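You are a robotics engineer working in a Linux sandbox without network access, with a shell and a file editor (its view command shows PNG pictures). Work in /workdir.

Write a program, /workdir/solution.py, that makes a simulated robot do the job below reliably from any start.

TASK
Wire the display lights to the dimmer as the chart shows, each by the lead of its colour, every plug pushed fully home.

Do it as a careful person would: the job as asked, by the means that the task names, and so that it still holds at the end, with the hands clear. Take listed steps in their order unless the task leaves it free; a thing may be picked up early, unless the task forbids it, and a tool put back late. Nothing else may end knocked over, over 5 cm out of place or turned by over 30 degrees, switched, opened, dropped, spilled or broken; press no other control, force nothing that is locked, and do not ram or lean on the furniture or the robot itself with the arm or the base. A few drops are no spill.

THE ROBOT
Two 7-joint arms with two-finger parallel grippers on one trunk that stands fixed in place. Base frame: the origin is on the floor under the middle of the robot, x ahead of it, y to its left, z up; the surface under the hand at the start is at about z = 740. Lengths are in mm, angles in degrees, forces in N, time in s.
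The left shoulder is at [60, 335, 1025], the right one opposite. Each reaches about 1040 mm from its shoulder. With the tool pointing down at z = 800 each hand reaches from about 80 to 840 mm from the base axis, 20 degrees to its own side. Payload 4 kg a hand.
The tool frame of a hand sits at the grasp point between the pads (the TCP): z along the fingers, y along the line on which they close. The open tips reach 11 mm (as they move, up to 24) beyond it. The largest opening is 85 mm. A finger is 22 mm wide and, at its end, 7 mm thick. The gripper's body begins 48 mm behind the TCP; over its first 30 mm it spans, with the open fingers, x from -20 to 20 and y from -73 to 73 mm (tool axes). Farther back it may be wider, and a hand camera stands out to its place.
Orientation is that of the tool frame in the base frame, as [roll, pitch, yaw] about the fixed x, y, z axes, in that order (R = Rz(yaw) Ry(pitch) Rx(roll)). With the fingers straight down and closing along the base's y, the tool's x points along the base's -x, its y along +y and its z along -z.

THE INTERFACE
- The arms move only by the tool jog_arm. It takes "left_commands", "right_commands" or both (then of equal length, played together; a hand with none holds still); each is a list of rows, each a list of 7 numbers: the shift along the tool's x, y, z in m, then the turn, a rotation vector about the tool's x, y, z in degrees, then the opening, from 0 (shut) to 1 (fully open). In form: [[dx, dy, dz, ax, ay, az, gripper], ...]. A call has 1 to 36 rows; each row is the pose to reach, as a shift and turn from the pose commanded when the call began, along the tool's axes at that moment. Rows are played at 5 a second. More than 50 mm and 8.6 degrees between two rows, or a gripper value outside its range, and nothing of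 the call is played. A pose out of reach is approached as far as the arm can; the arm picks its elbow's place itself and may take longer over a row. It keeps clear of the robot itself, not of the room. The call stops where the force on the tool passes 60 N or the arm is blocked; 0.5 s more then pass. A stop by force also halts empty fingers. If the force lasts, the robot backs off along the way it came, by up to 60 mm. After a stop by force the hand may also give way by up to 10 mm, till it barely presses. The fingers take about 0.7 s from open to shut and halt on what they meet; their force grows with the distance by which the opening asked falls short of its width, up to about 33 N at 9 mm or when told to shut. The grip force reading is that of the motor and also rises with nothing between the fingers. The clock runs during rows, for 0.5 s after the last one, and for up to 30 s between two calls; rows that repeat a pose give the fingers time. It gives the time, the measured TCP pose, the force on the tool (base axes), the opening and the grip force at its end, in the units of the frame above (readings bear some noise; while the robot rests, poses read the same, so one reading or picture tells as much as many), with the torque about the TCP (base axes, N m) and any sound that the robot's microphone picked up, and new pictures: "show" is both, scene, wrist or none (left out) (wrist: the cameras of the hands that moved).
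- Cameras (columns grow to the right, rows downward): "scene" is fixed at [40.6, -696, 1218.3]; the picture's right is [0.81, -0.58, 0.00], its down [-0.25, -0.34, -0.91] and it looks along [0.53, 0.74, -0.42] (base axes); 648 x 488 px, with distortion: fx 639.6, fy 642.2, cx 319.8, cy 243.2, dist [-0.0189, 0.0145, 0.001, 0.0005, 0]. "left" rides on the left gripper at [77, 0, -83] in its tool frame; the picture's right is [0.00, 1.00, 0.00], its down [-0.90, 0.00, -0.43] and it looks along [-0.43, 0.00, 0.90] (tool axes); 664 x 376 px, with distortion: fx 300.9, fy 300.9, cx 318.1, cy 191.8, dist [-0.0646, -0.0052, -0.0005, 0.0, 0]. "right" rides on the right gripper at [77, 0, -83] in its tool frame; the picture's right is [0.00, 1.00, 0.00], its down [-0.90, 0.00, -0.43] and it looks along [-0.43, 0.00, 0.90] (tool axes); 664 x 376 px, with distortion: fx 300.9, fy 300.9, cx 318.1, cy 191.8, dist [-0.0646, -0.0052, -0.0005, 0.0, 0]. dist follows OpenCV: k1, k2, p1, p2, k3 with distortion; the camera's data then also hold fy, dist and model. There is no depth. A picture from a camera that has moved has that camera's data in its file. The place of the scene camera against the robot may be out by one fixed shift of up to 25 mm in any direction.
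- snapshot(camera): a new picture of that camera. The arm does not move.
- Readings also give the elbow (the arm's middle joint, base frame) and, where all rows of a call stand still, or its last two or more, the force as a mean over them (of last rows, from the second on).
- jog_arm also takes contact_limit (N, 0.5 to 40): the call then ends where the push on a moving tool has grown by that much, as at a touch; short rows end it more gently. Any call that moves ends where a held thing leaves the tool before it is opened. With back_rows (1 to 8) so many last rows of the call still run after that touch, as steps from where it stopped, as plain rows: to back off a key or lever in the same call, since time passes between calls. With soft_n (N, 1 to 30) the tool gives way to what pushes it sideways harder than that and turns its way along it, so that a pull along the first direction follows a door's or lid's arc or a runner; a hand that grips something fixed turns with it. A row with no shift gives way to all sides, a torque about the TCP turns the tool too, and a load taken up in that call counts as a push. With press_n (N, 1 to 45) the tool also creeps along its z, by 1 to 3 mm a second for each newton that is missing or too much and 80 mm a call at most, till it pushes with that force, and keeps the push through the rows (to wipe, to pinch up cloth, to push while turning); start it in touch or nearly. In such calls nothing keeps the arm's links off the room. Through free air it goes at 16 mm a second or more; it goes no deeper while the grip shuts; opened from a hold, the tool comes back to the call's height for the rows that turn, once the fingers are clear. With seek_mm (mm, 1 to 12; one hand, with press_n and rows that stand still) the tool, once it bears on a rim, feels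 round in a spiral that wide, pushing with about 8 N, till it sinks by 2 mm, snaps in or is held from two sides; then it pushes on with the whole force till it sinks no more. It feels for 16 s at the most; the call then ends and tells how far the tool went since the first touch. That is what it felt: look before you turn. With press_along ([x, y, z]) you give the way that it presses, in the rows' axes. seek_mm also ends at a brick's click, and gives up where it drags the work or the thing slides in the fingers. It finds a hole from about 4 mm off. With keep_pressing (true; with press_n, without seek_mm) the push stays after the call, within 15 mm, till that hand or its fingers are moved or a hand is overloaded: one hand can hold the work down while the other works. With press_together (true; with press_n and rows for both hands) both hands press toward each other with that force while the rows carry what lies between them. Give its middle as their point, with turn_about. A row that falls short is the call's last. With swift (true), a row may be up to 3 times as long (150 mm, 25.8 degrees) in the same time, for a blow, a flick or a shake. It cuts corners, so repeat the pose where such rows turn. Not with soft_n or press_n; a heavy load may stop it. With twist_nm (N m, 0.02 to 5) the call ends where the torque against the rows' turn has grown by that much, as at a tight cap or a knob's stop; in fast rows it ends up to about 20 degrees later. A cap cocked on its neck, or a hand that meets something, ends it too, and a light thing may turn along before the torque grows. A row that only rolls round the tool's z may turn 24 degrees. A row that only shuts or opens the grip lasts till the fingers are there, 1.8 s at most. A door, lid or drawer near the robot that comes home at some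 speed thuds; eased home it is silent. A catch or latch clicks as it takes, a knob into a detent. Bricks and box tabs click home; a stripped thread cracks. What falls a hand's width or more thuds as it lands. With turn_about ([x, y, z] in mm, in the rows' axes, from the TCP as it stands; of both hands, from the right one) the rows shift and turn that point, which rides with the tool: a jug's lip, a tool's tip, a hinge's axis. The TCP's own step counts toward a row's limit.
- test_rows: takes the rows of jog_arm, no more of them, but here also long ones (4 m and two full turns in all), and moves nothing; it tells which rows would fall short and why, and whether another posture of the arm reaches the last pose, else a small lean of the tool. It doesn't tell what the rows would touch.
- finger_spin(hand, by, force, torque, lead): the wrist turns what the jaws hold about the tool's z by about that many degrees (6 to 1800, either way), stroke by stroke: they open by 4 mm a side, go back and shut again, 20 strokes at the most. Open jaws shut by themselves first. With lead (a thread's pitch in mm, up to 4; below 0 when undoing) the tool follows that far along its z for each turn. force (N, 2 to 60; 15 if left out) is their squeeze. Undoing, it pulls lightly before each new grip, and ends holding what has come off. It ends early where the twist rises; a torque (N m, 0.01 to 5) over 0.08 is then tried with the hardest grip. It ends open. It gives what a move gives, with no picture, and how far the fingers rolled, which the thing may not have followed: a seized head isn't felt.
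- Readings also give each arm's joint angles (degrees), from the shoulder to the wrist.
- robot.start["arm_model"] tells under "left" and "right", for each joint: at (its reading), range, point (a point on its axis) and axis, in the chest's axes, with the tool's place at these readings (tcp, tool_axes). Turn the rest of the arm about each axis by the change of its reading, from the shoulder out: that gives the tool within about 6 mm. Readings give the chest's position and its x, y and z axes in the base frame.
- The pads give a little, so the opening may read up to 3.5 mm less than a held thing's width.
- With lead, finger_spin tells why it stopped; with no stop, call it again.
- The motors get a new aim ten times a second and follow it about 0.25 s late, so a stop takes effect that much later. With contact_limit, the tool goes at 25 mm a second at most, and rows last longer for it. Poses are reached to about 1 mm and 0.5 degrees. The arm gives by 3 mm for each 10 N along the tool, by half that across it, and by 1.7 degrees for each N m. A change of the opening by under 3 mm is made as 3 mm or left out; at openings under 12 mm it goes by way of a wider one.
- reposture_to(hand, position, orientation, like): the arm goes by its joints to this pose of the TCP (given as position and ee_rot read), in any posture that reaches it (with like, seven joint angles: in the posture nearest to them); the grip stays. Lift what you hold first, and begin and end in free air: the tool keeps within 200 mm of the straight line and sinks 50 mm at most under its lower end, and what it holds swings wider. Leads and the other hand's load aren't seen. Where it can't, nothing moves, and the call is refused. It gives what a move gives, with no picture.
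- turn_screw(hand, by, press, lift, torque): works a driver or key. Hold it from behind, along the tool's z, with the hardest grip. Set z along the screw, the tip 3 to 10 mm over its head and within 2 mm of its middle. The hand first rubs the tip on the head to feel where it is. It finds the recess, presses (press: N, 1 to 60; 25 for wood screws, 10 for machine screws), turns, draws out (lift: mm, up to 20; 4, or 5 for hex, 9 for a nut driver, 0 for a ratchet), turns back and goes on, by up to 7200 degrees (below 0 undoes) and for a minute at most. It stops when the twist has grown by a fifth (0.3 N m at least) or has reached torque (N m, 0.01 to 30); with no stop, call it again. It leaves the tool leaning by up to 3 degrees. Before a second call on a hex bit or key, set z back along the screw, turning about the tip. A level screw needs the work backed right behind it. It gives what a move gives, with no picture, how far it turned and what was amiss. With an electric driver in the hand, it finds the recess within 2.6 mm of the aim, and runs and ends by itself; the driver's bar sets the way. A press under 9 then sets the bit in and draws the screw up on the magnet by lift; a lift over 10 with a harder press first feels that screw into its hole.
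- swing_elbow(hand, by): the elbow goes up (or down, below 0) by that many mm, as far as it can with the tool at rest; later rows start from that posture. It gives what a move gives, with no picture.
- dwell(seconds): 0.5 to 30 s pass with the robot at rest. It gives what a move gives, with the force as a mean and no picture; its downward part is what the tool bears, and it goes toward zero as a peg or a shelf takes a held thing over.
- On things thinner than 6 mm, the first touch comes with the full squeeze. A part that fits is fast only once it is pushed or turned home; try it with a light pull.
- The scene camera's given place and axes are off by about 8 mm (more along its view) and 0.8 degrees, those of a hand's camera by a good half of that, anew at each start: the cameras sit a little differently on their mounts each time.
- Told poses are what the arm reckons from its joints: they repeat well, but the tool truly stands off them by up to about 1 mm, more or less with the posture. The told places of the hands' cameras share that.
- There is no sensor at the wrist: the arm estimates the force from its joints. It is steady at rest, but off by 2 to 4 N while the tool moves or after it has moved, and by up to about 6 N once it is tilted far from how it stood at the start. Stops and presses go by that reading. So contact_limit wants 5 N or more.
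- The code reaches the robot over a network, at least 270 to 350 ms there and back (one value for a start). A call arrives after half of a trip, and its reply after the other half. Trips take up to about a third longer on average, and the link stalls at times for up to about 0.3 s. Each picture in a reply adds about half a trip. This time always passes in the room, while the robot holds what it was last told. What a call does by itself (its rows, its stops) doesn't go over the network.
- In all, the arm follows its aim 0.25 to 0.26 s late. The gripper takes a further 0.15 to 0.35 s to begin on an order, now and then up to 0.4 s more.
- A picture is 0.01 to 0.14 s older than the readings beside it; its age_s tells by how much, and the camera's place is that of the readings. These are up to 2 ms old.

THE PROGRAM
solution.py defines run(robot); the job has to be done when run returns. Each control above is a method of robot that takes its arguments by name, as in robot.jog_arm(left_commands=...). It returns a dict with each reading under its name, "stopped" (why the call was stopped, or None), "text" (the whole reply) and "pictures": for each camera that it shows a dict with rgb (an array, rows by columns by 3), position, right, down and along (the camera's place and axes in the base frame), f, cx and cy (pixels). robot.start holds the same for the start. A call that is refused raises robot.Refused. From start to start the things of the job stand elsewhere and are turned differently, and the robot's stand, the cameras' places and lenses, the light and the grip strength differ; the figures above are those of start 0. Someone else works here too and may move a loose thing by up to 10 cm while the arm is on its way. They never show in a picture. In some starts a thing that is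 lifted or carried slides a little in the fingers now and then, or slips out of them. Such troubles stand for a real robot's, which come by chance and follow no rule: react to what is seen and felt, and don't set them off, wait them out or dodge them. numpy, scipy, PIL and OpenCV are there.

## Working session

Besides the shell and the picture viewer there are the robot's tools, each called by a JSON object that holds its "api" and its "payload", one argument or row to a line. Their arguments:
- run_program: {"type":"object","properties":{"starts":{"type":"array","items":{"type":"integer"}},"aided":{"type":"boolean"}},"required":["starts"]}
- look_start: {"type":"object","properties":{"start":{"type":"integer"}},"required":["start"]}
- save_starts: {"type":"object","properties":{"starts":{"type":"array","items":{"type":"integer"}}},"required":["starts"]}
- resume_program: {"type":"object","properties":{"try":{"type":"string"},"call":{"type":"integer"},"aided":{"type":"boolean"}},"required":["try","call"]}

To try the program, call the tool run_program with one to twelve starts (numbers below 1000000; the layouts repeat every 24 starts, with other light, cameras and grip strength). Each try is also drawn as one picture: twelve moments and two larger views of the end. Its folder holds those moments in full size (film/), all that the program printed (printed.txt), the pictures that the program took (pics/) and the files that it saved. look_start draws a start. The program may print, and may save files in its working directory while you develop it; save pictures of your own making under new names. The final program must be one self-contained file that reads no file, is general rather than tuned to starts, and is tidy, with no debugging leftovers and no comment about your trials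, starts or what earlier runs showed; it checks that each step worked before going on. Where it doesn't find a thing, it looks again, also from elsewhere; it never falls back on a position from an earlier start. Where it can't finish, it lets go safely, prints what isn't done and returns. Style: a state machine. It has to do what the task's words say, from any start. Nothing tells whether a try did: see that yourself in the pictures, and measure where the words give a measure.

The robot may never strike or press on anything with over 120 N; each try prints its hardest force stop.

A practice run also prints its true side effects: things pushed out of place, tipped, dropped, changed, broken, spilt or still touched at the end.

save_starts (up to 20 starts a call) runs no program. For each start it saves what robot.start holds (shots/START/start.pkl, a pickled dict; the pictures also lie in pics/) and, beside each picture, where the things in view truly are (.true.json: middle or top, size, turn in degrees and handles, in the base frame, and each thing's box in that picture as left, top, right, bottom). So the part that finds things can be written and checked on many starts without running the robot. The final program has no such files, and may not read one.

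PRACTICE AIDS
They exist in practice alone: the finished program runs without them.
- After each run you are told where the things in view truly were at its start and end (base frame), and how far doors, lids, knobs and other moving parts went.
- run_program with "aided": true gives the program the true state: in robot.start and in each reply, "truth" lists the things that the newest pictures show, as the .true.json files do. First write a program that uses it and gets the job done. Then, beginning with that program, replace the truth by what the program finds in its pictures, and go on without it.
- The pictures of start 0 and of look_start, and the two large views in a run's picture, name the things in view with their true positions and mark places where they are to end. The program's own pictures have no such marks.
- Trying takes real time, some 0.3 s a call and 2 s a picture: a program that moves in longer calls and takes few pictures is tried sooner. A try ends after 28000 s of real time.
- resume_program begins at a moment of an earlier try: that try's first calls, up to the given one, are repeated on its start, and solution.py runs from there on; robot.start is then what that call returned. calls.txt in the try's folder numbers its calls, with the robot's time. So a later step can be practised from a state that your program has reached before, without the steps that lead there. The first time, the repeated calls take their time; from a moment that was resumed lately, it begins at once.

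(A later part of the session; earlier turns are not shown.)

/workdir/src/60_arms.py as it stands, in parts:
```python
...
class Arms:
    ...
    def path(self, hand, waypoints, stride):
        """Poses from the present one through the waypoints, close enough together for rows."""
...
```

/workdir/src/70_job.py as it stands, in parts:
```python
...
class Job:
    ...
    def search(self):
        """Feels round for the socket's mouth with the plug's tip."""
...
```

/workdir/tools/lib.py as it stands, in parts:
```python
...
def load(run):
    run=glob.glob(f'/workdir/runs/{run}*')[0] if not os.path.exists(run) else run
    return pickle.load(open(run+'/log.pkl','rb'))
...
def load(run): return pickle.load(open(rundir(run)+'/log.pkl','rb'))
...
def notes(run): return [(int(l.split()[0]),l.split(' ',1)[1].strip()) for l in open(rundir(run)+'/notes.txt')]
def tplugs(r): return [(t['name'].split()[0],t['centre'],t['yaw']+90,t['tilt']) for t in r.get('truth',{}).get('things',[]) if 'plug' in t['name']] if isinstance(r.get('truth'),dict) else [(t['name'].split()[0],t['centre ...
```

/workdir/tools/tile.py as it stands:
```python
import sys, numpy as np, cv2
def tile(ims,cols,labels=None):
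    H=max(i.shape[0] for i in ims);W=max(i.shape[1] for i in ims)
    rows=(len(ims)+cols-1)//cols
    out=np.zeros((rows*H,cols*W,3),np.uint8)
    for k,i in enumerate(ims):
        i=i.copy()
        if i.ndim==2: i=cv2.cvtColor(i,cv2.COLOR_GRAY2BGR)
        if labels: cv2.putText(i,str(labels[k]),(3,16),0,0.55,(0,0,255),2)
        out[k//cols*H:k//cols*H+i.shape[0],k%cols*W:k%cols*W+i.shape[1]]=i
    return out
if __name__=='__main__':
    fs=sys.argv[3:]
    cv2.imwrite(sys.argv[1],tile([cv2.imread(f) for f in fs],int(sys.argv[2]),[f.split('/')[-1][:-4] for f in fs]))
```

```bash
cd /workdir && cat src/40_plugs.py
```

```text
# ---------------------------------------------------------------------------
# Plugs and cords. A plug's frame sits in the middle of its body, with x
# toward its tip and z up.
# ---------------------------------------------------------------------------

PLUG_WIDTH = {"round": 12.0, "flat": 16.0}
PLUG_HEIGHT = 12.0
PLUG_FRONT, PLUG_TIP, PLUG_REAR = 13.5, 23.0, -13.0
CORD_WIDTH = 4.5
CORD_START = 36.0                   # from a plug's middle to the nearest place where the fingers can take its cord
LEAD_LENGTH = 540.0                 # between the middles of its plugs


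def plug_parts(width):
    """A plug's body and the stiff part of its cord, as corner points."""
    return [box((PLUG_REAR, PLUG_FRONT), (-width / 2, width / 2), (-6, 6)), box((-25, PLUG_REAR), (-4, 4), (-4, 4))]


def weighted(*groups):
    """Probes: points and their weights, from groups of points that share a weight among them."""
    return (np.concatenate([points for _, points in groups]),
            np.concatenate([np.full(len(points), weight / len(points)) for weight, points in groups]))


def plug_probes(width, heights):
    """Probes on and around a plug, at which its colour sums to about one on a true plug."""
    edge, rear, front = width / 2 - 0.8, PLUG_REAR + 0.8, PLUG_FRONT - 0.8
    return weighted((0.4, lattice(np.linspace(rear, front - 3, 7), (-edge, edge), heights)),
                    (0.1, lattice((rear,), (-edge, edge), heights)),
                    (0.15, lattice((front,), np.linspace(-edge, edge, 4), heights[-1:])),
                    (0.15, lattice((-9, -3, 3, 9), (0,), heights[-1:])),
                    (0.2, lattice((-16, -19, -22, -26, -30), (0,), (-1,))),
                    (-0.4, lattice((-10, 0, 10), (-edge - 8, edge + 8), (0,))),
                    (-0.1, lattice((27, 30, 33), (0,), (-1,))),
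                    (-0.1, lattice((-22,), (-8, 8), (0,))))


def cord_probes(rear, front):
    """The same for a straight piece of cord."""
    along = np.linspace(rear, front, 7)
    return weighted((1.1, lattice(along, (-1.3, 0, 1.3), (0,))), (-0.3, lattice(along, (-5.5, 5.5), (0,))))


def placed(points, places):
    """Points of a frame, set down at each of these places (x, y, z, yaw)."""
    cos, sin = np.cos(np.radians(places[:, 3:])), np.sin(np.radians(places[:, 3:]))
    x, y, z = points.T
    return places[:, None, :3] + np.stack([cos * x - sin * y, sin * x + cos * y, z + 0 * cos], -1)


def places_around(pose, steps):
    """Places (x, y, z, yaw) at these steps (ahead, left, up, turn) from a level pose."""
    return np.c_[pose.apply(steps[:, :3]), pose.yaw + steps[:, 3]]


def pose_at(place):
    return level_pose(place[:3], place[3])


def rate(view, image, probes, places):
    """The weighted sum of an image over the probes, set down at each of these places."""
    points, weights = probes
    return np.concatenate([view.sample(image, placed(points, some)) @ weights
                           for some in np.array_split(places, len(places) // 8000 + 1)])


def fit(view, evidence, width, place):
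    """The level plug near this place that fits the picture best, and how well."""
    probes, steps = plug_probes(width, (-5.2, 0, 5.2)), np.arange(-2, 3)
    moves = lattice(steps, steps, (0,), steps * 3.5)
    for size in (2.0, 1.0, 0.5, 0.25):
        places = place + size * moves
        scores = rate(view, evidence, probes, places)
        place = places[np.argmax(scores)]
    return pose_at(place), float(scores.max())


class Sight:
    """What one view shows of the leads on the table in front of the row."""

    def __init__(self, view, row, depth, seated):
        self.view, self.row, self.depth = view, row, depth
        boxes = [row.apply(box((-1, 90), (along, along + 40), (0, 62))) for along in np.arange(-700.0, 700.0, 40.0)]
        ahead = row.local(view.table_points)[..., 0]
        shown = view.unhidden(3) * (ahead < 0) * (ahead > -depth) * ~view.covered_by(boxes)
        self.shares = {colour: share * shown for colour, share in view.colours.items()}
        self.clutter = np.max([*self.shares.values()], 0)
        self.loose = ~view.covered_by([pose.apply(part) for pose in seated for part in plug_parts(16)], 3)

    def plugs(self, colour, width):
        """The loose plugs of this colour, best first. Where another lead covers one, that counts half."""
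        view = self.view
        reach = 1.2 * (view.pose.p[2] - TABLE)
        steps = np.arange(-reach, reach, 2.5)
        spots = grid(level_pose([*view.pose.p[:2], TABLE + PLUG_HEIGHT / 2], 0.0), steps, steps, 0.0)
        own = cv2.GaussianBlur(view.sample(self.shares[colour] * self.loose, spots), (0, 0), 1.8)
        own *= np.hypot(steps[:, None], steps) < reach
        seeds = spots[own > 0.33][np.argsort(-own[own > 0.33])[:1500]]
        if not len(seeds):
            return []
        places = np.c_[np.repeat(seeds, 18, 0), np.tile(np.arange(0.0, 360.0, 20.0), len(seeds))]
        evidence = np.maximum(self.shares[colour], 0.5 * self.clutter) * self.loose
        scores = rate(view, evidence, plug_probes(width, (0,)), places)
        found = []
        while len(found) < 12 and scores.max() > 0.45:
            best = places[np.argmax(scores)]
            scores[np.linalg.norm(places[:, :2] - best[:2], axis=1) < 11] = 0
            found += [Piece(colour, width, *fit(view, evidence, width, best + [0, 0, 0, about]), self)
                      for about in (0, 180)]
        return distinct(plug for plug in found if plug.score > 0.6)

    def cord_near(self, piece):
        """The pieces of cord that this view shows at and near one that another view showed."""
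        found = []
        for along in (0.0, -10.0, 10.0, -20.0, 20.0):
            steps = lattice((along,), np.arange(-22.0, 22.1, 0.5), (0,), np.arange(-40.0, 41.0, 4.0))
            places = places_around(piece.pose, steps)
            scores = rate(self.view, self.shares[piece.colour], cord_probes(-11, 11), places)
            best = np.argmax(scores - np.abs(steps[:, 1]) / 80)
            if scores[best] > 0.6 and piece.arc - along >= CORD_START:
                found.append(replace(piece, pose=pose_at(places[best]), sight=self, arc=piece.arc - along))
        return found


@dataclass(eq=False)
class Piece:
    """A plug, or a piece of cord with its x toward the plug that is to be fetched by it."""
    colour: str
    width: float
    pose: Pose
    score: float
    sight: Sight
    arc: float = 0.0                # along the cord to that plug
    hangs: bool = False             # the cord runs on over the table's edge
    on_edge: bool = False           # a flat plug that stands on its narrow side
    urgent: bool = False            # that plug lies where other leads will cover it, or is hidden already

    XS, YS = np.arange(-60.0, 61.0), np.arange(-28.0, 29.0)

    @property
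    def is_plug(self):
        return self.arc == 0

    @property
    def height(self):
        return PLUG_HEIGHT if self.is_plug else CORD_WIDTH

    @property
    def from_row(self):
        return -self.sight.row.local(self.pose.p)[0]

    @cached_property
    def strays(self):
        """Two maps over XS and YS: of all that lies on, under or beside this piece, and of its bulky parts."""
        view, shares = self.sight.view, dict(self.sight.shares)
        own = [box((-70, -25 if self.is_plug else 70), (-5, 5), (-5 if self.is_plug else 0, 0))]
        if self.is_plug:
            own += plug_parts(self.width)
            tip = box((PLUG_FRONT, PLUG_TIP + 1), (-self.width / 2, self.width / 2), (-6, 3))
            shares["black"] = shares["black"] * ~view.covered_by([self.pose.apply(tip)], 1)
        shares[self.colour] = shares[self.colour] * ~view.covered_by(map(self.pose.apply, own), 2)
        taken = view.sample(np.max([*shares.values()], 0), grid(self.pose, self.XS, self.YS, 0.0)) > 0.55
        return [cv2.morphologyEx(taken.astype(np.uint8), cv2.MORPH_OPEN, shape) for shape in (disc(1), disc(4))]

    def stray_area(self, middle, half_length, half_width, bulky=False):
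        return int(self.strays[bulky][np.abs(self.XS - middle) <= half_length][:, np.abs(self.YS) <= half_width].sum())


def distinct(plugs):
    """The best of these plugs, without those that overlap a better one."""
    kept = []
    for plug in sorted(plugs, key=lambda plug: -plug.score):
        offsets = [np.abs(other.pose.local(plug.pose.p)) for other in kept]
        if not any(offset[0] < 24 and offset[1] < 10 for offset in offsets):
            kept.append(plug)
    return kept


def follow_cord(sights, plug, length):
    """The visible pieces of the cord that leaves a plug; it is followed under other leads too."""
    steps, probes = lattice((0,), np.arange(-3.0, 3.1, 0.75), (0,), np.arange(-48.0, 49.0, 6.0)), cord_probes(0, 15)
    pose, pieces, hidden = plug.pose.nudged([-24, 0, 0, 0, 0, 180]), [], 0
    for arc in np.arange(30.0, length, 6.0):
        sag = min(arc / 120, 1.0) * (plug.pose.p[2] - TABLE - CORD_WIDTH / 2)
        places = places_around(pose.at_height(plug.pose.p[2] - sag), steps)
        own = np.array([rate(sight.view, sight.shares[plug.colour], probes, places) for sight in sights])
        any_lead = np.max([rate(sight.view, sight.clutter, probes, places) for sight in sights], 0)
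        best = np.argmax(own.max(0) + 0.3 * any_lead - np.abs(steps[:, 1]) / 25 - np.abs(steps[:, 3]) / 160)
        pose = pose_at(places[best]).nudged([6, 0, 0, 0, 0, 0])
        score = float(own[:, best].max())
        hidden = 0 if score > 0.35 else hidden + 1
        if hidden > 5:
            break
        if score > 0.55 and arc >= CORD_START:
            lying = pose.nudged([0, 0, 0, 0, 0, 180]).at_height(TABLE + CORD_WIDTH / 2)
            pieces.append(replace(plug, width=CORD_WIDTH, pose=lying, sight=sights[np.argmax(own[:, best])], arc=float(arc)))
    return pieces


def far_end(sights, colour, seat):
    """The pieces of cord by which the other end of a lead that is home at one end can be fetched."""
    pieces = follow_cord(sights, Piece(colour, CORD_WIDTH, seat, 0.5, sights[0]), LEAD_LENGTH - CORD_START)
    hangs = any(piece.from_row > piece.sight.depth - 50 for piece in pieces[-1:])
    return [replace(piece, pose=piece.pose.nudged([0, 0, 0, 0, 0, 180]), arc=LEAD_LENGTH - piece.arc, hangs=hangs)
            for piece in pieces[::-2] if piece.arc > 200]


def course(pieces):
    """Points a millimetre apart along these pieces of one lead."""
    arcs = [piece.arc for piece in pieces]
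    return np.transpose([np.interp(np.arange(arcs[0], arcs[-1] + 1), arcs, coordinates)
                         for coordinates in np.transpose([piece.pose.p for piece in pieces])])


def breach(view, line, k):
    """How much the colour of a cord is broken near one point of its course."""
    way = line[min(k + 8, len(line) - 1)] - line[max(k - 8, 0)]
    frame = level_pose(line[k], np.degrees(np.arctan2(way[1], way[0])))
    strip = view.sample(view.balanced, grid(frame, np.arange(-12.0, 13.0), np.arange(-3.0, 3.1, 0.5), 0.0))
    usual = np.median(view.sample(view.balanced, line[None, max(k - 30, 0):k + 31])[0], 0)
    return np.linalg.norm(strip - usual, axis=2).min(1).max()


def underpasses(sights, strands):
    """For each colour, at how many crossings its strands lie under one of another colour."""
    counts = Counter()
    for (colour, line), (other, across) in itertools.combinations([(each[0].colour, course(each)) for each in strands], 2):
        apart = np.linalg.norm(line[:, None, :2] - across[:, :2], axis=2)
        for i, j in np.argwhere((apart < 1.0) & (apart == ndimage.minimum_filter(apart, 31)) & (colour != other)):
            view = min((sight.view for sight in sights), key=lambda view: np.linalg.norm(view.pose.p - line[i]))
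            counts[colour if breach(view, line, i) > breach(view, across, j) else other] += 1
    return counts


def standing_out(view, colour, width, seat):
    """How far a plug of this colour stands out of its socket, judged by its rear edge; None if it isn't there."""
    offsets = np.arange(-18.0, 18.1, 0.25)
    across = np.linspace(-1, 1, 13) * (width / 2 - 0.7)
    strip = view.sample(view.colours[colour], grid(seat, PLUG_REAR + offsets, across, -PLUG_HEIGHT / 2))
    profile = np.minimum(strip[:, across < -3.3].mean(1), strip[:, across > 3.3].mean(1))
    rise = ndimage.gaussian_filter1d(profile, 4.0, order=1)
    edge = offsets[0] + 0.25 * peak(rise * (offsets < 6))
    return -float(edge) if profile[(offsets > edge + 2) & (offsets < edge + 14)].mean() > 0.45 else None
```

```bash
cd /workdir && cat src/10_geometry.py src/60_arms.py; cat dev/main.py; cat dev/recorder.py; cat tools/mk.sh
```

```text
import itertools
from collections import Counter
from dataclasses import dataclass, field, replace
from enum import Enum, auto
from functools import cached_property, lru_cache

import cv2
import numpy as np
from scipy import ndimage
from scipy.optimize import least_squares, linear_sum_assignment
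from scipy.spatial.transform import Rotation

# ---------------------------------------------------------------------------
# Geometry. Lengths are in mm, angles in degrees, forces in N.
# ---------------------------------------------------------------------------

HANDS = ("left", "right")
SIDE = {"left": 1.0, "right": -1.0}
OTHER = {"left": "right", "right": "left"}
UP = np.array([0.0, 0.0, 1.0])
TABLE = 740.0
FULL_OPENING = 85.0
SHOULDER = np.array([60.0, 335.0, 1025.0])
WRIST_BEHIND_TCP = 309.0
REACH = (270.0, 715.0)              # from shoulder to wrist, well short of the arm's ends
WRIST_RANGE = 150.0                 # the tool turns this far to both sides of a posture's middle heading
CAMERA_AT = np.array([77.0, 0.0, -83.0])


class Posture(Enum):
    """An arm with its elbow out and its wrist bent one way or the other: the tool's middle heading, and the joints."""
    INWARD = -45.0, (-40.0, 22.0, -70.0, 88.0, -160.0, -85.0, -25.0)
    OUTWARD = 135.0, (-40.0, 22.0, -70.0, 88.0, 20.0, 85.0, 155.0)

    def __init__(self, middle, joints):
        self.middle, self.joints = middle, joints


def turn(axis, angle):
    cos, sin = np.cos(np.radians(angle)), np.sin(np.radians(angle))
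    return np.roll([[1.0, 0.0, 0.0], [0.0, cos, -sin], [0.0, sin, cos]], "xyz".index(axis), (0, 1))


def wrap(angle):
    return (angle + 180.0) % 360.0 - 180.0


def heading(yaw):
    return turn("z", yaw)[:, 0]


def lattice(*axes):
    """All combinations of these coordinates, one to a line."""
    return np.array(list(itertools.product(*axes)), float)


def box(x, y, z):
    """The eight corners of a box, given its three ranges."""
    return lattice(x, y, z)


@dataclass(frozen=True)
class Pose:
    p: np.ndarray
    R: np.ndarray

    def __matmul__(self, other):
        return Pose(self.apply(other.p), self.R @ other.R)

    def apply(self, points):
        return np.asarray(points, float) @ self.R.T + self.p

    def local(self, points):
        return (np.asarray(points, float) - self.p) @ self.R

    def inverse(self):
        return Pose(-self.p @ self.R, self.R.T)

    def shifted(self, by):
        return Pose(self.p + by, self.R)

    def at_height(self, z):
        return self.shifted(UP * (z - self.p[2]))

    def nudged(self, step):
        """This pose after a shift and a turn, both in its own axes."""
        return self @ Pose(np.array(step[:3], float), Rotation.from_rotvec(step[3:], degrees=True).as_matrix())

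    def step_to(self, other):
        change = self.inverse() @ other
        return np.r_[change.p, Rotation.from_matrix(change.R).as_rotvec(degrees=True)]

    @property
    def yaw(self):
        return float(np.degrees(np.arctan2(self.R[1, 0], self.R[0, 0])))


def level_pose(position, yaw):
    return Pose(np.array(position, float), turn("z", yaw))


def tool_axes(yaw, lean=0.0):
    """Fingers down and the camera behind, facing along yaw; lean swings the tips ahead."""
    return turn("z", yaw) @ turn("y", 180.0 - lean)


def tool_yaw(pose):
    """The way that a tool faces, as in tool_axes."""
    return float(np.degrees(np.arctan2(-pose.R[0, 1], pose.R[1, 1])))


def camera_over(position, yaw, lean):
    """The tool's pose that puts its camera at this position."""
    axes = tool_axes(yaw, lean)
    return Pose(np.array(position, float) - axes @ CAMERA_AT, axes)


def shoulder_to_wrist(hand, pose):
    return pose.apply([0.0, 0.0, -WRIST_BEHIND_TCP]) - SHOULDER * [1.0, SIDE[hand], 1.0]


def facing(hand, posture, pose):
    """How far the wrist is turned from its middle when the tool has this pose."""
    return wrap(tool_yaw(pose) - SIDE[hand] * posture.middle)


def in_reach(hand, posture, pose, spare=0.0):
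    """Whether the arm reaches this pose, with so many mm and degrees to spare."""
    return (REACH[0] + spare <= np.linalg.norm(shoulder_to_wrist(hand, pose)) <= REACH[1] - spare
            and abs(facing(hand, posture, pose)) <= WRIST_RANGE - spare)


def within_reach(hand, pose):
    """The nearest pose at the same height that the arm reaches with ease."""
    arm = shoulder_to_wrist(hand, pose)
    flat = np.hypot(arm[0], arm[1])
    least, most = np.sqrt(np.maximum(np.square(REACH) - arm[2] ** 2, 1.0))
    return pose.shifted(arm * [1.0, 1.0, 0.0] * (np.clip(flat, least + 1.0, most - 1.0) / flat - 1.0))


def tip_reach(opening):
    """How far the finger tips stand beyond the TCP; they swing on links 57 mm long."""
    return float(np.sqrt(57.1 ** 2 - (opening / 2 - 5.5) ** 2) - 32.7)


@lru_cache(maxsize=None)
def finger_parts(opening):
    """The convex parts of both fingers, as corner points in the tool's axes."""
    pad, tip = opening / 2, tip_reach(opening)
    knuckle = box((-14, 14), (pad + 8, pad + 32), (tip - 58, tip - 47))
    parts = [box((-11, 11), (pad, pad + 7), (tip - 38, tip)),
             box((-8, 8), (pad + 7, pad + 14), (tip - 47, tip - 11)),
             np.r_[box((-14, 14), (pad + 2, pad + 16), (tip - 47, tip - 38)), knuckle],
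             np.r_[box((-20, 20), (pad + 1, pad + 14), (tip - 56, tip - 45)), knuckle,
                   box((-20, 20), (6, 62 + opening / 8), (-85, -65))]]
    return [part * [1, side, 1] for side in (1, -1) for part in parts]
# ---------------------------------------------------------------------------
# The arms
# ---------------------------------------------------------------------------

class Arms:
    """Moves the hands by poses in the base frame and keeps the newest readings."""

    def __init__(self, robot):
        self.robot, self.reply = robot, robot.start
        self.openings = {hand: FULL_OPENING for hand in HANDS}
        self.mounts = {hand: level_pose(np.zeros(3), 0.0) for hand in HANDS}
        self.views, self.heard = {}, set()

    def pose(self, hand):
        axes = Rotation.from_euler("xyz", self.reply[hand + "_ee_rot"], degrees=True).as_matrix()
        return Pose(np.array(self.reply[hand + "_position"], float), axes)

    def width(self, hand):
        return float(self.reply[hand + "_gripper_width"])

    def joints(self, hand):
        return np.array(self.reply[hand + "_joint angles"], float)

    def posture(self, hand):
        return Posture.INWARD if self.joints(hand)[5] < 0 else Posture.OUTWARD

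    def is_in(self, hand, posture):
        """Whether the arm has this posture, with no joint wound the long way round."""
        joints = self.joints(hand)
        return self.posture(hand) is posture and joints[1] > 0 and joints[2] < 30 and abs(joints[4] - posture.joints[4]) < 160

    def is_at(self, hand, pose, distance=3.0, angle=3.0):
        step = self.pose(hand).step_to(pose)
        return np.linalg.norm(step[:3]) < distance and np.linalg.norm(step[3:]) < angle

    def call(self, control, **orders):
        """Calls one of the robot's controls; tells whether it ran to its end."""
        try:
            self.reply = reply = getattr(self.robot, control)(**orders)
        except self.robot.Refused:
            return False
        self.heard |= {sound for sound in ("snap", "pop") if sound in str(reply.get("heard"))}
        for hand, picture in (reply.get("pictures") or {}).items():
            if hand in HANDS:
                self.views[hand] = View(picture, hand, self.pose(hand), self.width(hand), self.mounts)
        return not reply.get("stopped")

    def rows(self, hand, poses):
        steps = [self.pose(hand).step_to(pose) for pose in poses]
        opening = self.openings[hand] / FULL_OPENING
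        return [[*map(float, step[:3] / 1000), *map(float, step[3:]), opening] for step in steps]

    def path(self, hand, waypoints, stride):
        """Poses from the present one through the waypoints, close enough together for rows."""
        poses, here, posture = [], self.pose(hand), self.posture(hand)
        for waypoint in waypoints:
            swing = facing(hand, posture, waypoint) - facing(hand, posture, here)
            rest = Rotation.from_matrix(here.R.T @ turn("z", -swing) @ waypoint.R).as_rotvec()
            angle = abs(swing) + np.degrees(np.linalg.norm(rest))
            count = int(max(np.linalg.norm(waypoint.p - here.p) / stride, angle / 7.8)) + 1
            poses += [Pose(here.p + (waypoint.p - here.p) * share,
                           turn("z", swing * share) @ here.R @ Rotation.from_rotvec(rest * share).as_matrix())
                      for share in np.arange(1, count + 1) / count]
            here = waypoint
        return poses

    def move(self, stride=45.0, look=False, limit=None, **waypoints):
        """Takes one or both hands through their waypoints; tells whether nothing stopped them."""
        paths = {hand: self.path(hand, poses, stride) for hand, poses in waypoints.items()}
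        length = max(map(len, paths.values())) + 1
        paths = {hand: poses + poses[-1:] * (length - len(poses)) for hand, poses in paths.items()}
        for first in range(0, length, 22):
            orders = {hand + "_commands": self.rows(hand, poses[first:first + 22]) for hand, poses in paths.items()}
            if limit:
                orders["contact_limit"] = limit
            if look and first + 22 >= length:
                orders["show"] = "wrist"
            if not self.call("jog_arm", **orders):
                return False
        return True

    def go(self, hand, *waypoints, **options):
        return self.move(**{hand: waypoints}, **options)

    def feel(self, hand, goal, force, stride):
        """Goes toward a pose until the tool meets something with this force, and leaves no push on it."""
        if self.go(hand, goal, stride=stride, limit=force):
            here = self.pose(hand)
            if np.linalg.norm(here.p - goal.p) > 3.0:
                self.go(hand, here.shifted(here.p - goal.p))

    def tow(self, hand, *waypoints, force):
        """Carries a lead along; where it is caught, the hand goes back a little to leave it slack."""
        start = self.pose(hand)
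        if self.go(hand, *waypoints, limit=force):
            return True
        back = start.p - self.pose(hand).p
        self.go(hand, self.pose(hand).shifted(back * 20.0 / max(np.linalg.norm(back), 20.0)), stride=10.0)
        return False

    def stay(self, hand, **options):
        """Rows that stand still, for the fingers to move or for a press."""
        rows = [[0.0] * 6 + [self.openings[hand] / FULL_OPENING]] * 4
        return self.call("jog_arm", **{hand + "_commands": rows}, **options)

    def set_opening(self, hand, opening):
        self.openings[hand] = opening
        self.stay(hand)

    def change_posture(self, hand, pose, posture):
        angles = Rotation.from_matrix(pose.R).as_euler("xyz", degrees=True)
        self.call("reposture_to", hand=hand, position=pose.p.tolist(), orientation=angles.tolist(), like=list(posture.joints))



class DevJob(Job):
    def survey(self):
        if self.arms.reply['time']>1400 and not all(s.filled for s in self.sockets): return self.finish
        return super().survey()
def run(robot):
    robot=_Recorder(robot); job=DevJob(robot)
    try: job.run()
    finally:
        print({k:v for k,v in job.tries.items() if k in ('survey','haul','comb','hand_over','lay_down','give_up_grasp','withdraw','inspect','reseat')})
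        robot.save(); _pk.dump(((job.row.p,job.row.R) if job.row else None,{h:(m.p,m.R) for h,m in job.arms.mounts.items()},[(s.kind,s.along) for s in job.sockets]),open('cal2.pkl','wb'))


# ---- development only: records every call and reply ----
import pickle as _pk, time as _tm
class _Recorder:
    def __init__(s, robot):
        s._r = robot; s.Refused = robot.Refused; s.log = []; s.notes=[]; s.n=0
        s.start = robot.start; s._keep('start', {}, robot.start)
    def _keep(s, name, kw, reply):
        r = dict(reply); pics = {}
        for c, p in (r.get('pictures') or {}).items():
            p = dict(p); p['png'] = cv2.imencode('.png', np.asarray(p.pop('rgb')), [cv2.IMWRITE_PNG_COMPRESSION,1])[1]; pics[c] = p
        r['pictures'] = pics; r['_call'] = (name, kw); r['_n']=s.n; s.log.append(r)
    def __getattr__(s, name):
        def call(**kw):
            s.n+=1
            try: reply = getattr(s._r, name)(**kw)
            except s.Refused as e:
                s.notes.append((len(s.log)-1,'REFUSED %s %s'%(name,e))); raise
            s._keep(name, kw, reply); return reply
        return call
    def note(s,*a): s.notes.append((len(s.log)-1,' '.join(str(v) for v in a)))
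    def save(s):
        _pk.dump(s.log, open('log.pkl', 'wb'))
        open('notes.txt','w').write(''.join('%d %s\n'%n for n in s.notes))
#!/bin/sh
cd /workdir && cat src/*.py dev/recorder.py ${1:-dev/main.py} > solution.py && python -m py_compile solution.py && rm -rf __pycache__
```

```bash
cd /workdir && cat tools/lib.py; cat tools/brief.py; ls tools runs | head -120 | tr '\n' ' '; cat tools/sub.py
```

```text
import glob, pickle, json, sys, os
sys.path.insert(0,'/workdir/tools')
from tile import tile
exec(''.join(open(f).read() for f in sorted(glob.glob('/workdir/src/*.py'))))
np.set_printoptions(suppress=True,precision=2,linewidth=200)
def ident(): return {h:level_pose(np.zeros(3),0) for h in HANDS}
def load(run):
    run=glob.glob(f'/workdir/runs/{run}*')[0] if not os.path.exists(run) else run
    return pickle.load(open(run+'/log.pkl','rb'))
def pic(r,c):
    p=dict(r['pictures'][c])
    if 'rgb' not in p: p['rgb']=cv2.imdecode(p['png'],1)
    return p
def toolpose(r,h): return Pose(np.array(r[h+'_position'],float),Rotation.from_euler('xyz',r[h+'_ee_rot'],degrees=True).as_matrix())
def view(r,h,mounts=None): return View(pic(r,h),h,toolpose(r,h),r[h+'_gripper_width'],mounts or ident())
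def shot(s): return pickle.load(open(f'/workdir/shots/{s}/start.pkl','rb'))
def bgr(v): return v.rgb[...,::-1].copy()
def rundir(run): return glob.glob(f'/workdir/runs/{run}')[0] if glob.glob(f'/workdir/runs/{run}') else glob.glob(f'/workdir/runs/{run}*')[0]
def load(run): return pickle.load(open(rundir(run)+'/log.pkl','rb'))
def cal(run):
    r,m,S=pickle.load(open(rundir(run)+'/cal2.pkl','rb'))
    return Pose(*r),{h:Pose(*v) for h,v in m.items()},[Socket(a,[],[k]) for k,a in S]
def notes(run): return [(int(l.split()[0]),l.split(' ',1)[1].strip()) for l in open(rundir(run)+'/notes.txt')]
def tplugs(r): return [(t['name'].split()[0],t['centre'],t['yaw']+90,t['tilt']) for t in r.get('truth',{}).get('things',[]) if 'plug' in t['name']] if isinstance(r.get('truth'),dict) else [(t['name'].split()[0],t['centre'],t['yaw']+90,t['tilt']) for t in r.get('truth') or [] if 'plug' in t['name']]
import sys,re,glob
ALL='-a' in sys.argv
for run in [a for a in sys.argv[1:] if a!='-a']:
    out=[];cur=''
    for l in open(f'/workdir/runs/{run}/notes.txt'):
        k,t=l.rstrip().split(' ',1); w=t.split()
        if w[0]=='STATE' and w[1]=='reseat': cur+='%s RESEAT'%k
        if w[0]=='move':
            x=re.search(r' roll (\S+) (\w)',t); t=t.replace(x.group(0),'') if x else t; ex=(' R'*bool(float(x.group(1)))+' O'*(x.group(2)=='O')) if x else ''
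            m=re.match(r'move (\w)\w+ (\w{3})\w* \[\s*(\S+?)\.\s+(\S+?)\.\s*\] (\S+) arc (\S+) shift (\S+) lean (\S+) about (\S+) pin (\d+) trod (\d+) for (\w)\w+ (\S+)',t).groups()
            cur+=' | ' if cur else '%s '%k
            cur+='%s %s %s,%s,%s'%m[:5]+(' arc%d'%float(m[5]) if float(m[5]) else ' s%d'%float(m[6]))+(' L%d'%float(m[7]) if float(m[7]) else '')+(' A' if float(m[8]) else '')+ex+' '+m[11]+m[12]
        elif w[0]=='seen' and w[1]=='0': cur+=' UNSEEN'
        elif w[0]=='grip':
            d=dict(zip(w[1::2],w[2::2])); cur+=' >'+('arc%d'%float(d['arc']) if float(d['arc']) else 's%d'%float(d['shift']))+' p%s t%s %s h%s'%(d['pin'],d['trod'],d['for'][0],d['short'])
        elif w[0]=='gripped': cur+=' w'+w[1]
        elif w[0] in('pushed','sought'): cur+=' %s gap%s%s'%(w[0][0].upper(),w[w.index('gap')+1],' SNAP' if 'snap' in t else ' off'+t[t.index('off [')+4:t.index(']')+1].replace('  ',' '))
        elif w[0]=='give': cur+=' GIVEUP'
        elif w[0]=='lost': cur+=' LOST'
        elif w[0]=='lay': cur+=' lay'+('(snag)' if 'stopped' in t else '')
        elif w[0]=='place': cur+=t[5:].replace(' 746.','').replace('  ',' ').replace('.','')
        elif w[0]=='inspect':
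            if w[2]=='False' and w[3]=='None': continue
            if w[3]=='None' or abs(float(w[3])+0.8)>1.2: cur+=' INSP %s %s %s'%tuple(w[1:])
        elif w[0] in('haul','tangled','taken'): cur+=' '+t.upper()
        elif w[0]=='STATE' and w[1] in('survey','finish') and cur:
            if ALL or not re.search(r'^[^|]* I\S+ >s-[49] p\d+ t\d+ I h\S+ w\S+ P gap\S+ SNAP$',cur): out.append(cur)
            cur=''
    print('==',run); print('\n'.join(out))
runs: 002_start1 004_start0 005_start0 006_start0 007_start0 008_start0 009_start15 009_start18 009_start20 009_start21 009_start3 009_start8 010_start13 010_start3 011_start20 011_start3 012_start0 012_start21 012_start8 013_start0 013_start1 013_start10 013_start11 013_start2 013_start21 013_start3 013_start4 013_start5 013_start6 013_start7 013_start9 014_start3 015_start0 015_start1 015_start10 015_start3 015_start4 015_start5 015_start7 015_start9 016_start12 016_start13 016_start14 016_start15 016_start16 016_start17 016_start18 016_start19 016_start22 016_start23 016_start3 016_start9 017_start0 017_start1 017_start10 017_start13 017_start15 017_start16 017_start18 017_start19 017_start2 017_start21 017_start3 017_start9 018_start0 018_start1 018_start15 018_start16 018_start18 018_start19 018_start21 018_start23 018_start3 018_start6 018_start8 018_start9 019_start28 019_start29 019_start30 019_start31 019_start34 019_start35 019_start36 019_start37 019_start38 019_start41 019_start44 019_start46  tools: brief.py cal0.py dump.py lib.py mk.sh rect.py sheet.py stops.py sub.py t_cal.py t_comb.py t_cord.py t_dist.py t_edge.py t_first.py t_grip.py t_held.py t_j7.py t_lay.py t_none.py t_over.py t_plan.py t_plug.py t_seat.py t_snag.py t_surv.py t_track.py t_why.py t_zoom.py def sub(path, old, new, n=1):
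    s=open(path).read(); assert s.count(old)>=1,(path,old); open(path,'w').write(s.replace(old,new) if n==0 else s.replace(old,new,n))
```

```bash
cd /workdir && cat tools/t_held.py; cat > tools/t_pitch.py <<'EOF'
exec(open('/workdir/tools/lib.py').read())
import re
rows=[]
for d in sorted(glob.glob('/workdir/runs/01[789]_*')):
    run=os.path.basename(d)
    try: L=load(run); N=notes(run)
    except Exception as e: continue
    col=None; cur=None
    for k,t in N:
        w=t.split()
        if w[0]=='move': col=w[2]; hand=w[1]
        if w[0]=='seen':
            r=L[k]; 
            m=re.search(r'\(\[(\S+), (\S+), (\S+)\]',t)
            cur=None
            if m:
                p=np.array([float(x) for x in m.groups()])
                c=[x for x in tplugs(r) if x[0]==col]
                if c:
                    b=min(c,key=lambda x:np.linalg.norm(np.array(x[1])-p))
                    cur=dict(run=run,k=k,col=col,z=b[1][2],tilt=b[3],res=[])
        if w[0]=='gripped' and cur: cur['w']=float(w[1])
        if w[0] in('pushed','sought') and cur is not None:
            if not cur['res']: rows.append(cur)
            cur['res'].append((w[0][0],float(w[w.index('gap')+1]),'snap' in t,t[t.index('off [')+4:t.index(']')+1]))
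        if w[0]=='STATE' and w[1]=='survey': cur=None
print(len(rows))
for r in sorted(rows,key=lambda r:-r['tilt']):
    if r['tilt']>3.0 or not r['res'][0][2]:
        print(r['run'],r['k'],r['col'],'z',r['z'],'tilt',r['tilt'],'w',r.get('w'),' '.join('%s%.0f%s'%(a,g,'!' if s else o.replace('  ',' ')) for a,g,s,o in r['res']))
EOF
python tools/t_pitch.py 2>&1 | tail -70
```

```text
from lib import *
import re
for run in sys.argv[1:]:
    L=load(run); N=notes(run); row,m,S=cal(run)
    mv=None
    for n,(k,t) in enumerate(N):
        w=t.split()
        if w[0]=='move': mv=w
        if w[0]=='grip': g=dict(zip(w[1::2],w[2::2]))
        if t=='STATE align':
            h=mv[1]; r=L[k]; tool=toolpose(r,h)
            th=[x for x in (r['truth']['things'] if isinstance(r['truth'],dict) else r['truth']) if 'plug' in x['name'] and mv[2] in x['name']]
            if not th: continue
            p=min(th,key=lambda x:np.linalg.norm(np.array(x['centre'])-tool.p))
            res=[tt for kk,tt in N[n:n+8] if tt.startswith(('pushed','sought'))]
            s=' '.join('%s%s%s'%(x[0],x.split()[x.split().index('gap')+1],'*' if 'snap' in x else '') for x in res)
            d=np.array(p['centre'])-tool.p
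            print(run[4:],k,h[0],mv[2][:3],mv[-1],'sh',g['shift'],'L',g['lean'],'trod',g['trod'],'d',d.round(1),'yaw %.1f tilt %.1f'%(wrap(p['yaw']+90),p['tilt']),s,'' if res and 'snap' in res[0] else '  <<<<')
019_start37 38 black z 746.0 tilt 90 w 11.9 p1!
019_start37 51 blue z 746.0 tilt 90 w 15.9 p2!
019_start37 64 blue z 746.0 tilt 90 w 15.9 p-0!
019_start37 119 black z 746.0 tilt 90 w 11.9 p1!
019_start37 133 yellow z 746.0 tilt 90 w 15.9 p-1!
019_start37 163 red z 748.0 tilt 90 w 11.9 p2!
019_start38 25 yellow z 746.0 tilt 90 w 16.0 p-0!
019_start38 38 blue z 746.0 tilt 90 w 16.0 p-0!
019_start38 51 red z 746.0 tilt 90 w 12.0 p-1!
019_start38 64 black z 746.0 tilt 90 w 12.0 p-1!
019_start38 77 red z 746.0 tilt 90 w 12.0 p-1!
019_start38 91 yellow z 746.0 tilt 90 w 16.0 p-1!
019_start38 107 black z 746.0 tilt 90 w 12.0 p0!
019_start38 137 blue z 746.0 tilt 90 w 16.0 p-1!
019_start41 27 blue z 746.0 tilt 90 w 16.1 p0!
019_start41 40 yellow z 746.0 tilt 90 w 16.1 p-0!
019_start41 53 black z 746.0 tilt 90 w 11.9 p0!
019_start41 94 black z 746.0 tilt 90 w 11.9 p-0!
019_start41 107 blue z 746.0 tilt 90 w 16.1 p-0!
019_start41 219 red z 746.0 tilt 90 w 11.9 p0!
019_start44 25 yellow z 746.0 tilt 90 w 16.1 p-1!
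019_start44 52 blue z 746.0 tilt 90 w 16.1 p-2!
019_start44 204 red z 746.0 tilt 90 w 12.0 p-1!
019_start44 250 yellow z 746.0 tilt 90 w 16.1 p-2!
019_start44 270 blue z 746.0 tilt 90 w 16.1 p1!
019_start44 285 red z 746.0 tilt 90 w 12.0 p-1!
019_start44 300 black z 746.0 tilt 90 w 12.0 p-2!
019_start46 39 blue z 746.0 tilt 90 w 16.0 p-0!
019_start46 67 yellow z 746.0 tilt 90 w 16.0 p-2!
019_start46 80 red z 746.0 tilt 90 w 11.9 p-2!
019_start46 99 black z 746.0 tilt 90 w 11.9 p0!
019_start46 112 black z 746.0 tilt 90 w 11.9 p-1!
019_start46 130 red z 746.0 tilt 90 w 11.9 p-0!
019_start46 197 blue z 746.0 tilt 90 w 16.0 p-0!
017_start10 49 yellow z 746.0 tilt 89 w 15.9 p3[-2.6 0.7 0.5] p-2!
017_start2 146 black z 748.0 tilt 89 w 12.8 p0!
018_start1 49 yellow z 746.0 tilt 89 w 16.0 p-0!
018_start18 78 blue z 746.0 tilt 89 w 16.0 p-0!
018_start18 187 yellow z 746.0 tilt 89 w 16.0 p0!
018_start19 63 blue z 746.0 tilt 89 w 16.0 p0!
019_start34 185 yellow z 746.0 tilt 89 w 16.0 p1!
019_start35 121 yellow z 746.0 tilt 89 w 16.0 p0!
019_start41 81 red z 746.0 tilt 89 w 11.9 p0!
017_start10 97 red z 746.0 tilt 88 w 11.9 p-0!
017_start13 123 blue z 747.0 tilt 88 w 15.9 p-0!
017_start16 62 red z 746.0 tilt 88 w 11.9 p0!
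017_start18 36 red z 746.0 tilt 88 w 12.0 p1!
017_start21 142 blue z 746.0 tilt 88 w 16.0 p-1!
018_start1 171 blue z 746.0 tilt 88 w 16.0 p-0!
018_start16 64 red z 746.0 tilt 88 w 11.9 p-0!
018_start18 38 red z 746.0 tilt 88 w 12.0 p1!
019_start44 237 black z 746.0 tilt 88 w 12.0 p-2!
017_start21 169 red z 747.0 tilt 87 w 12.0 p-0!
018_start21 217 yellow z 750.0 tilt 87 w 12.0 p-3!
017_start18 157 red z 747.0 tilt 86 w 12.0 p0!
017_start3 281 blue z 747.0 tilt 86 w 16.1 p0!
018_start23 82 blue z 747.0 tilt 86 w 16.1 p-0!
019_start37 105 red z 747.0 tilt 86 w 11.9 p2!
017_start16 163 yellow z 747.0 tilt 84 w 15.8 p2[-2.  0.1 1.1] p-3!
018_start9 138 blue z 748.0 tilt 84 w 15.8 p0!
019_start28 238 blue z 748.0 tilt 83 w 16.0 p1!
017_start1 80 yellow z 748.0 tilt 82 w 16.0 p-1!
019_start46 254 yellow z 748.0 tilt 82 w 16.0 p4[-3.7 -0.1 0.4] p1[-1. -0.2 1.5] s0[-0.3 0.1 2.7]
017_start3 153 yellow z 748.0 tilt 81 w 16.1 p9[-8.7 0.2 -0.3] s2[-1.7 0.1 6.4]
017_start13 108 red z 750.0 tilt 80 w 12.0 p4[-3.5 -0.2 0.3] p-4!
019_start46 279 yellow z 749.0 tilt 78 w 16.0 p6[-5.8 0.6 1.9] p-3!
018_start6 299 yellow z 751.0 tilt 77 w 16.0 p2[-1.6 0.2 1.8] p-1[ 1.2 -0.1 3.1] s-3[ 2.9 -0.  4.2]
019_start46 213 yellow z 749.0 tilt 76 w 16.0 p6[-5.6 -0.1 1.5] p1[-0.7 0.1 0.7] s4[-4.1 -0.9 -1.7]
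018_start6 227 yellow z 750.0 tilt 73 w 16.0 p7[-7.1 0.8 -0.7] s2[-1.9 -0.8 8.5]
019_start46 151 yellow z 750.0 tilt 71 w 16.0 p7[-7.2 0.1 0.2] s-0[0.5 0.5 7.6]
```

```bash
cd /workdir && sed -i "s/if r\['tilt'\]>3.0 or not r\['res'\]\[0\]\[2\]:/if abs(r['tilt']-90)>4 or not r['res'][0][2]:/" tools/t_pitch.py && python tools/t_pitch.py 2>&1 | tail -40; python - <<'EOF'
exec(open('/workdir/tools/lib.py').read())
L=load('019_start46')
r=L[151]
print([t for t in r['truth'] if 'yellow' in t['name']] if not isinstance(r['truth'],dict) else [t for t in r['truth']['things'] if 'yellow' in t['name']])
for k,t in notes('019_start46'):
    if 148<=k<=170: print(k,t[:200])
EOF
```

```text
295
017_start15 23 blue z 746.0 tilt 90 w 15.9 p2[-1.8 -0.3 0.5] p-3!
017_start19 203 yellow z 746.0 tilt 90 w 16.0 p2[-2.1 -0.2 -1. ] p-1!
017_start19 271 black z 748.0 tilt 90 w 12.1 p8[-8.3 0.8 0.6] s0[-0.  0.4 6. ]
018_start1 25 yellow z 746.0 tilt 90 w 16.7 p5[-5.4 -2.7 -2.1] p-4[ 4.5 -3.7 -4.8] s-8[7.7 0.4 0.7]
018_start15 25 yellow z 746.0 tilt 90 w 17.0 p9[-9.2 -1.5 -0.7] s6[-5.9 -1.4 0.8]
018_start19 25 blue z 746.0 tilt 90 w 17.2 p6[-6.4 0.2 0.9] p-2[ 1.8 0.3 -0.9] s2[-2.2 -1.2 -1.2]
018_start3 25 yellow z 746.0 tilt 90 w 17.1 p9[-9. -2. -1.] s-3!
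018_start3 103 black z 746.0 tilt 90 w 11.9 p3[-3.  0.2 0.2] p2!
018_start6 25 yellow z 746.0 tilt 90 w 16.7 p8[-7.7 -1.3 -0.4] s-3!
019_start28 66 yellow z 746.0 tilt 90 w 16.0 p1[-1.4 0.6 0.3] p-1!
017_start10 49 yellow z 746.0 tilt 89 w 15.9 p3[-2.6 0.7 0.5] p-2!
017_start16 163 yellow z 747.0 tilt 84 w 15.8 p2[-2.  0.1 1.1] p-3!
018_start9 138 blue z 748.0 tilt 84 w 15.8 p0!
019_start28 238 blue z 748.0 tilt 83 w 16.0 p1!
017_start1 80 yellow z 748.0 tilt 82 w 16.0 p-1!
019_start46 254 yellow z 748.0 tilt 82 w 16.0 p4[-3.7 -0.1 0.4] p1[-1. -0.2 1.5] s0[-0.3 0.1 2.7]
017_start3 153 yellow z 748.0 tilt 81 w 16.1 p9[-8.7 0.2 -0.3] s2[-1.7 0.1 6.4]
017_start13 108 red z 750.0 tilt 80 w 12.0 p4[-3.5 -0.2 0.3] p-4!
019_start46 279 yellow z 749.0 tilt 78 w 16.0 p6[-5.8 0.6 1.9] p-3!
018_start6 299 yellow z 751.0 tilt 77 w 16.0 p2[-1.6 0.2 1.8] p-1[ 1.2 -0.1 3.1] s-3[ 2.9 -0.  4.2]
019_start46 213 yellow z 749.0 tilt 76 w 16.0 p6[-5.6 -0.1 1.5] p1[-0.7 0.1 0.7] s4[-4.1 -0.9 -1.7]
018_start6 227 yellow z 750.0 tilt 73 w 16.0 p7[-7.1 0.8 -0.7] s2[-1.9 -0.8 8.5]
019_start46 151 yellow z 750.0 tilt 71 w 16.0 p7[-7.2 0.1 0.2] s-0[0.5 0.5 7.6]
[{'name': 'yellow lead', 'centre': [483.0, -30.0, 754.0], 'corners': [[521.0, -139.0, 757.0], [575.0, -70.0, 770.0], [439.0, 50.0, 750.0], [400.0, 19.0, 743.0]], 'top_z': 770.0}, {'name': 'yellow plug', 'centre': [596.0, -70.0, 770.0], 'size': [16.0, 12.0, 46.0], 'yaw': -91.0, 'tilt': 90, 'foot_top_z': [764.0, 776.0]}, {'name': 'yellow plug', 'centre': [512.0, -157.0, 750.0], 'size': [16.0, 12.0, 46.0], 'yaw': 155.0, 'tilt': 71, 'foot_top_z': [737.0, 763.0]}]
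151 seen 7 [([512.1, -156.2, 746.0], -114.7, 0.87)]
151 STATE descend
153 grip arc 0.0 shift -4.0 lean 0.0 roll 0.0 pin 0 trod 0 for INSERT short -0.1
153 STATE grip
154 gripped 16.0
154 STATE lift
155 STATE carry
157 STATE align
159 STATE push
160 pushed 28.0 gap 7.2 off [-7.2  0.1  0.2] [] stopped in row 13 (right hand) [-1.1, 0.5, 2.5]
160 STATE search
163 sought gap -0.5 off [0.5 0.5 7.6] [] stopped in row 4 (right hand): it sank and bears again, or is held from two sides; the commanded pose is now the measured one [-2.4, 0.2, 5.2]
163 STATE withdraw
165 STATE lay_down
165 lay 16.0 None
165 place [ 489. -411.  746.] -75
167 STATE release
```

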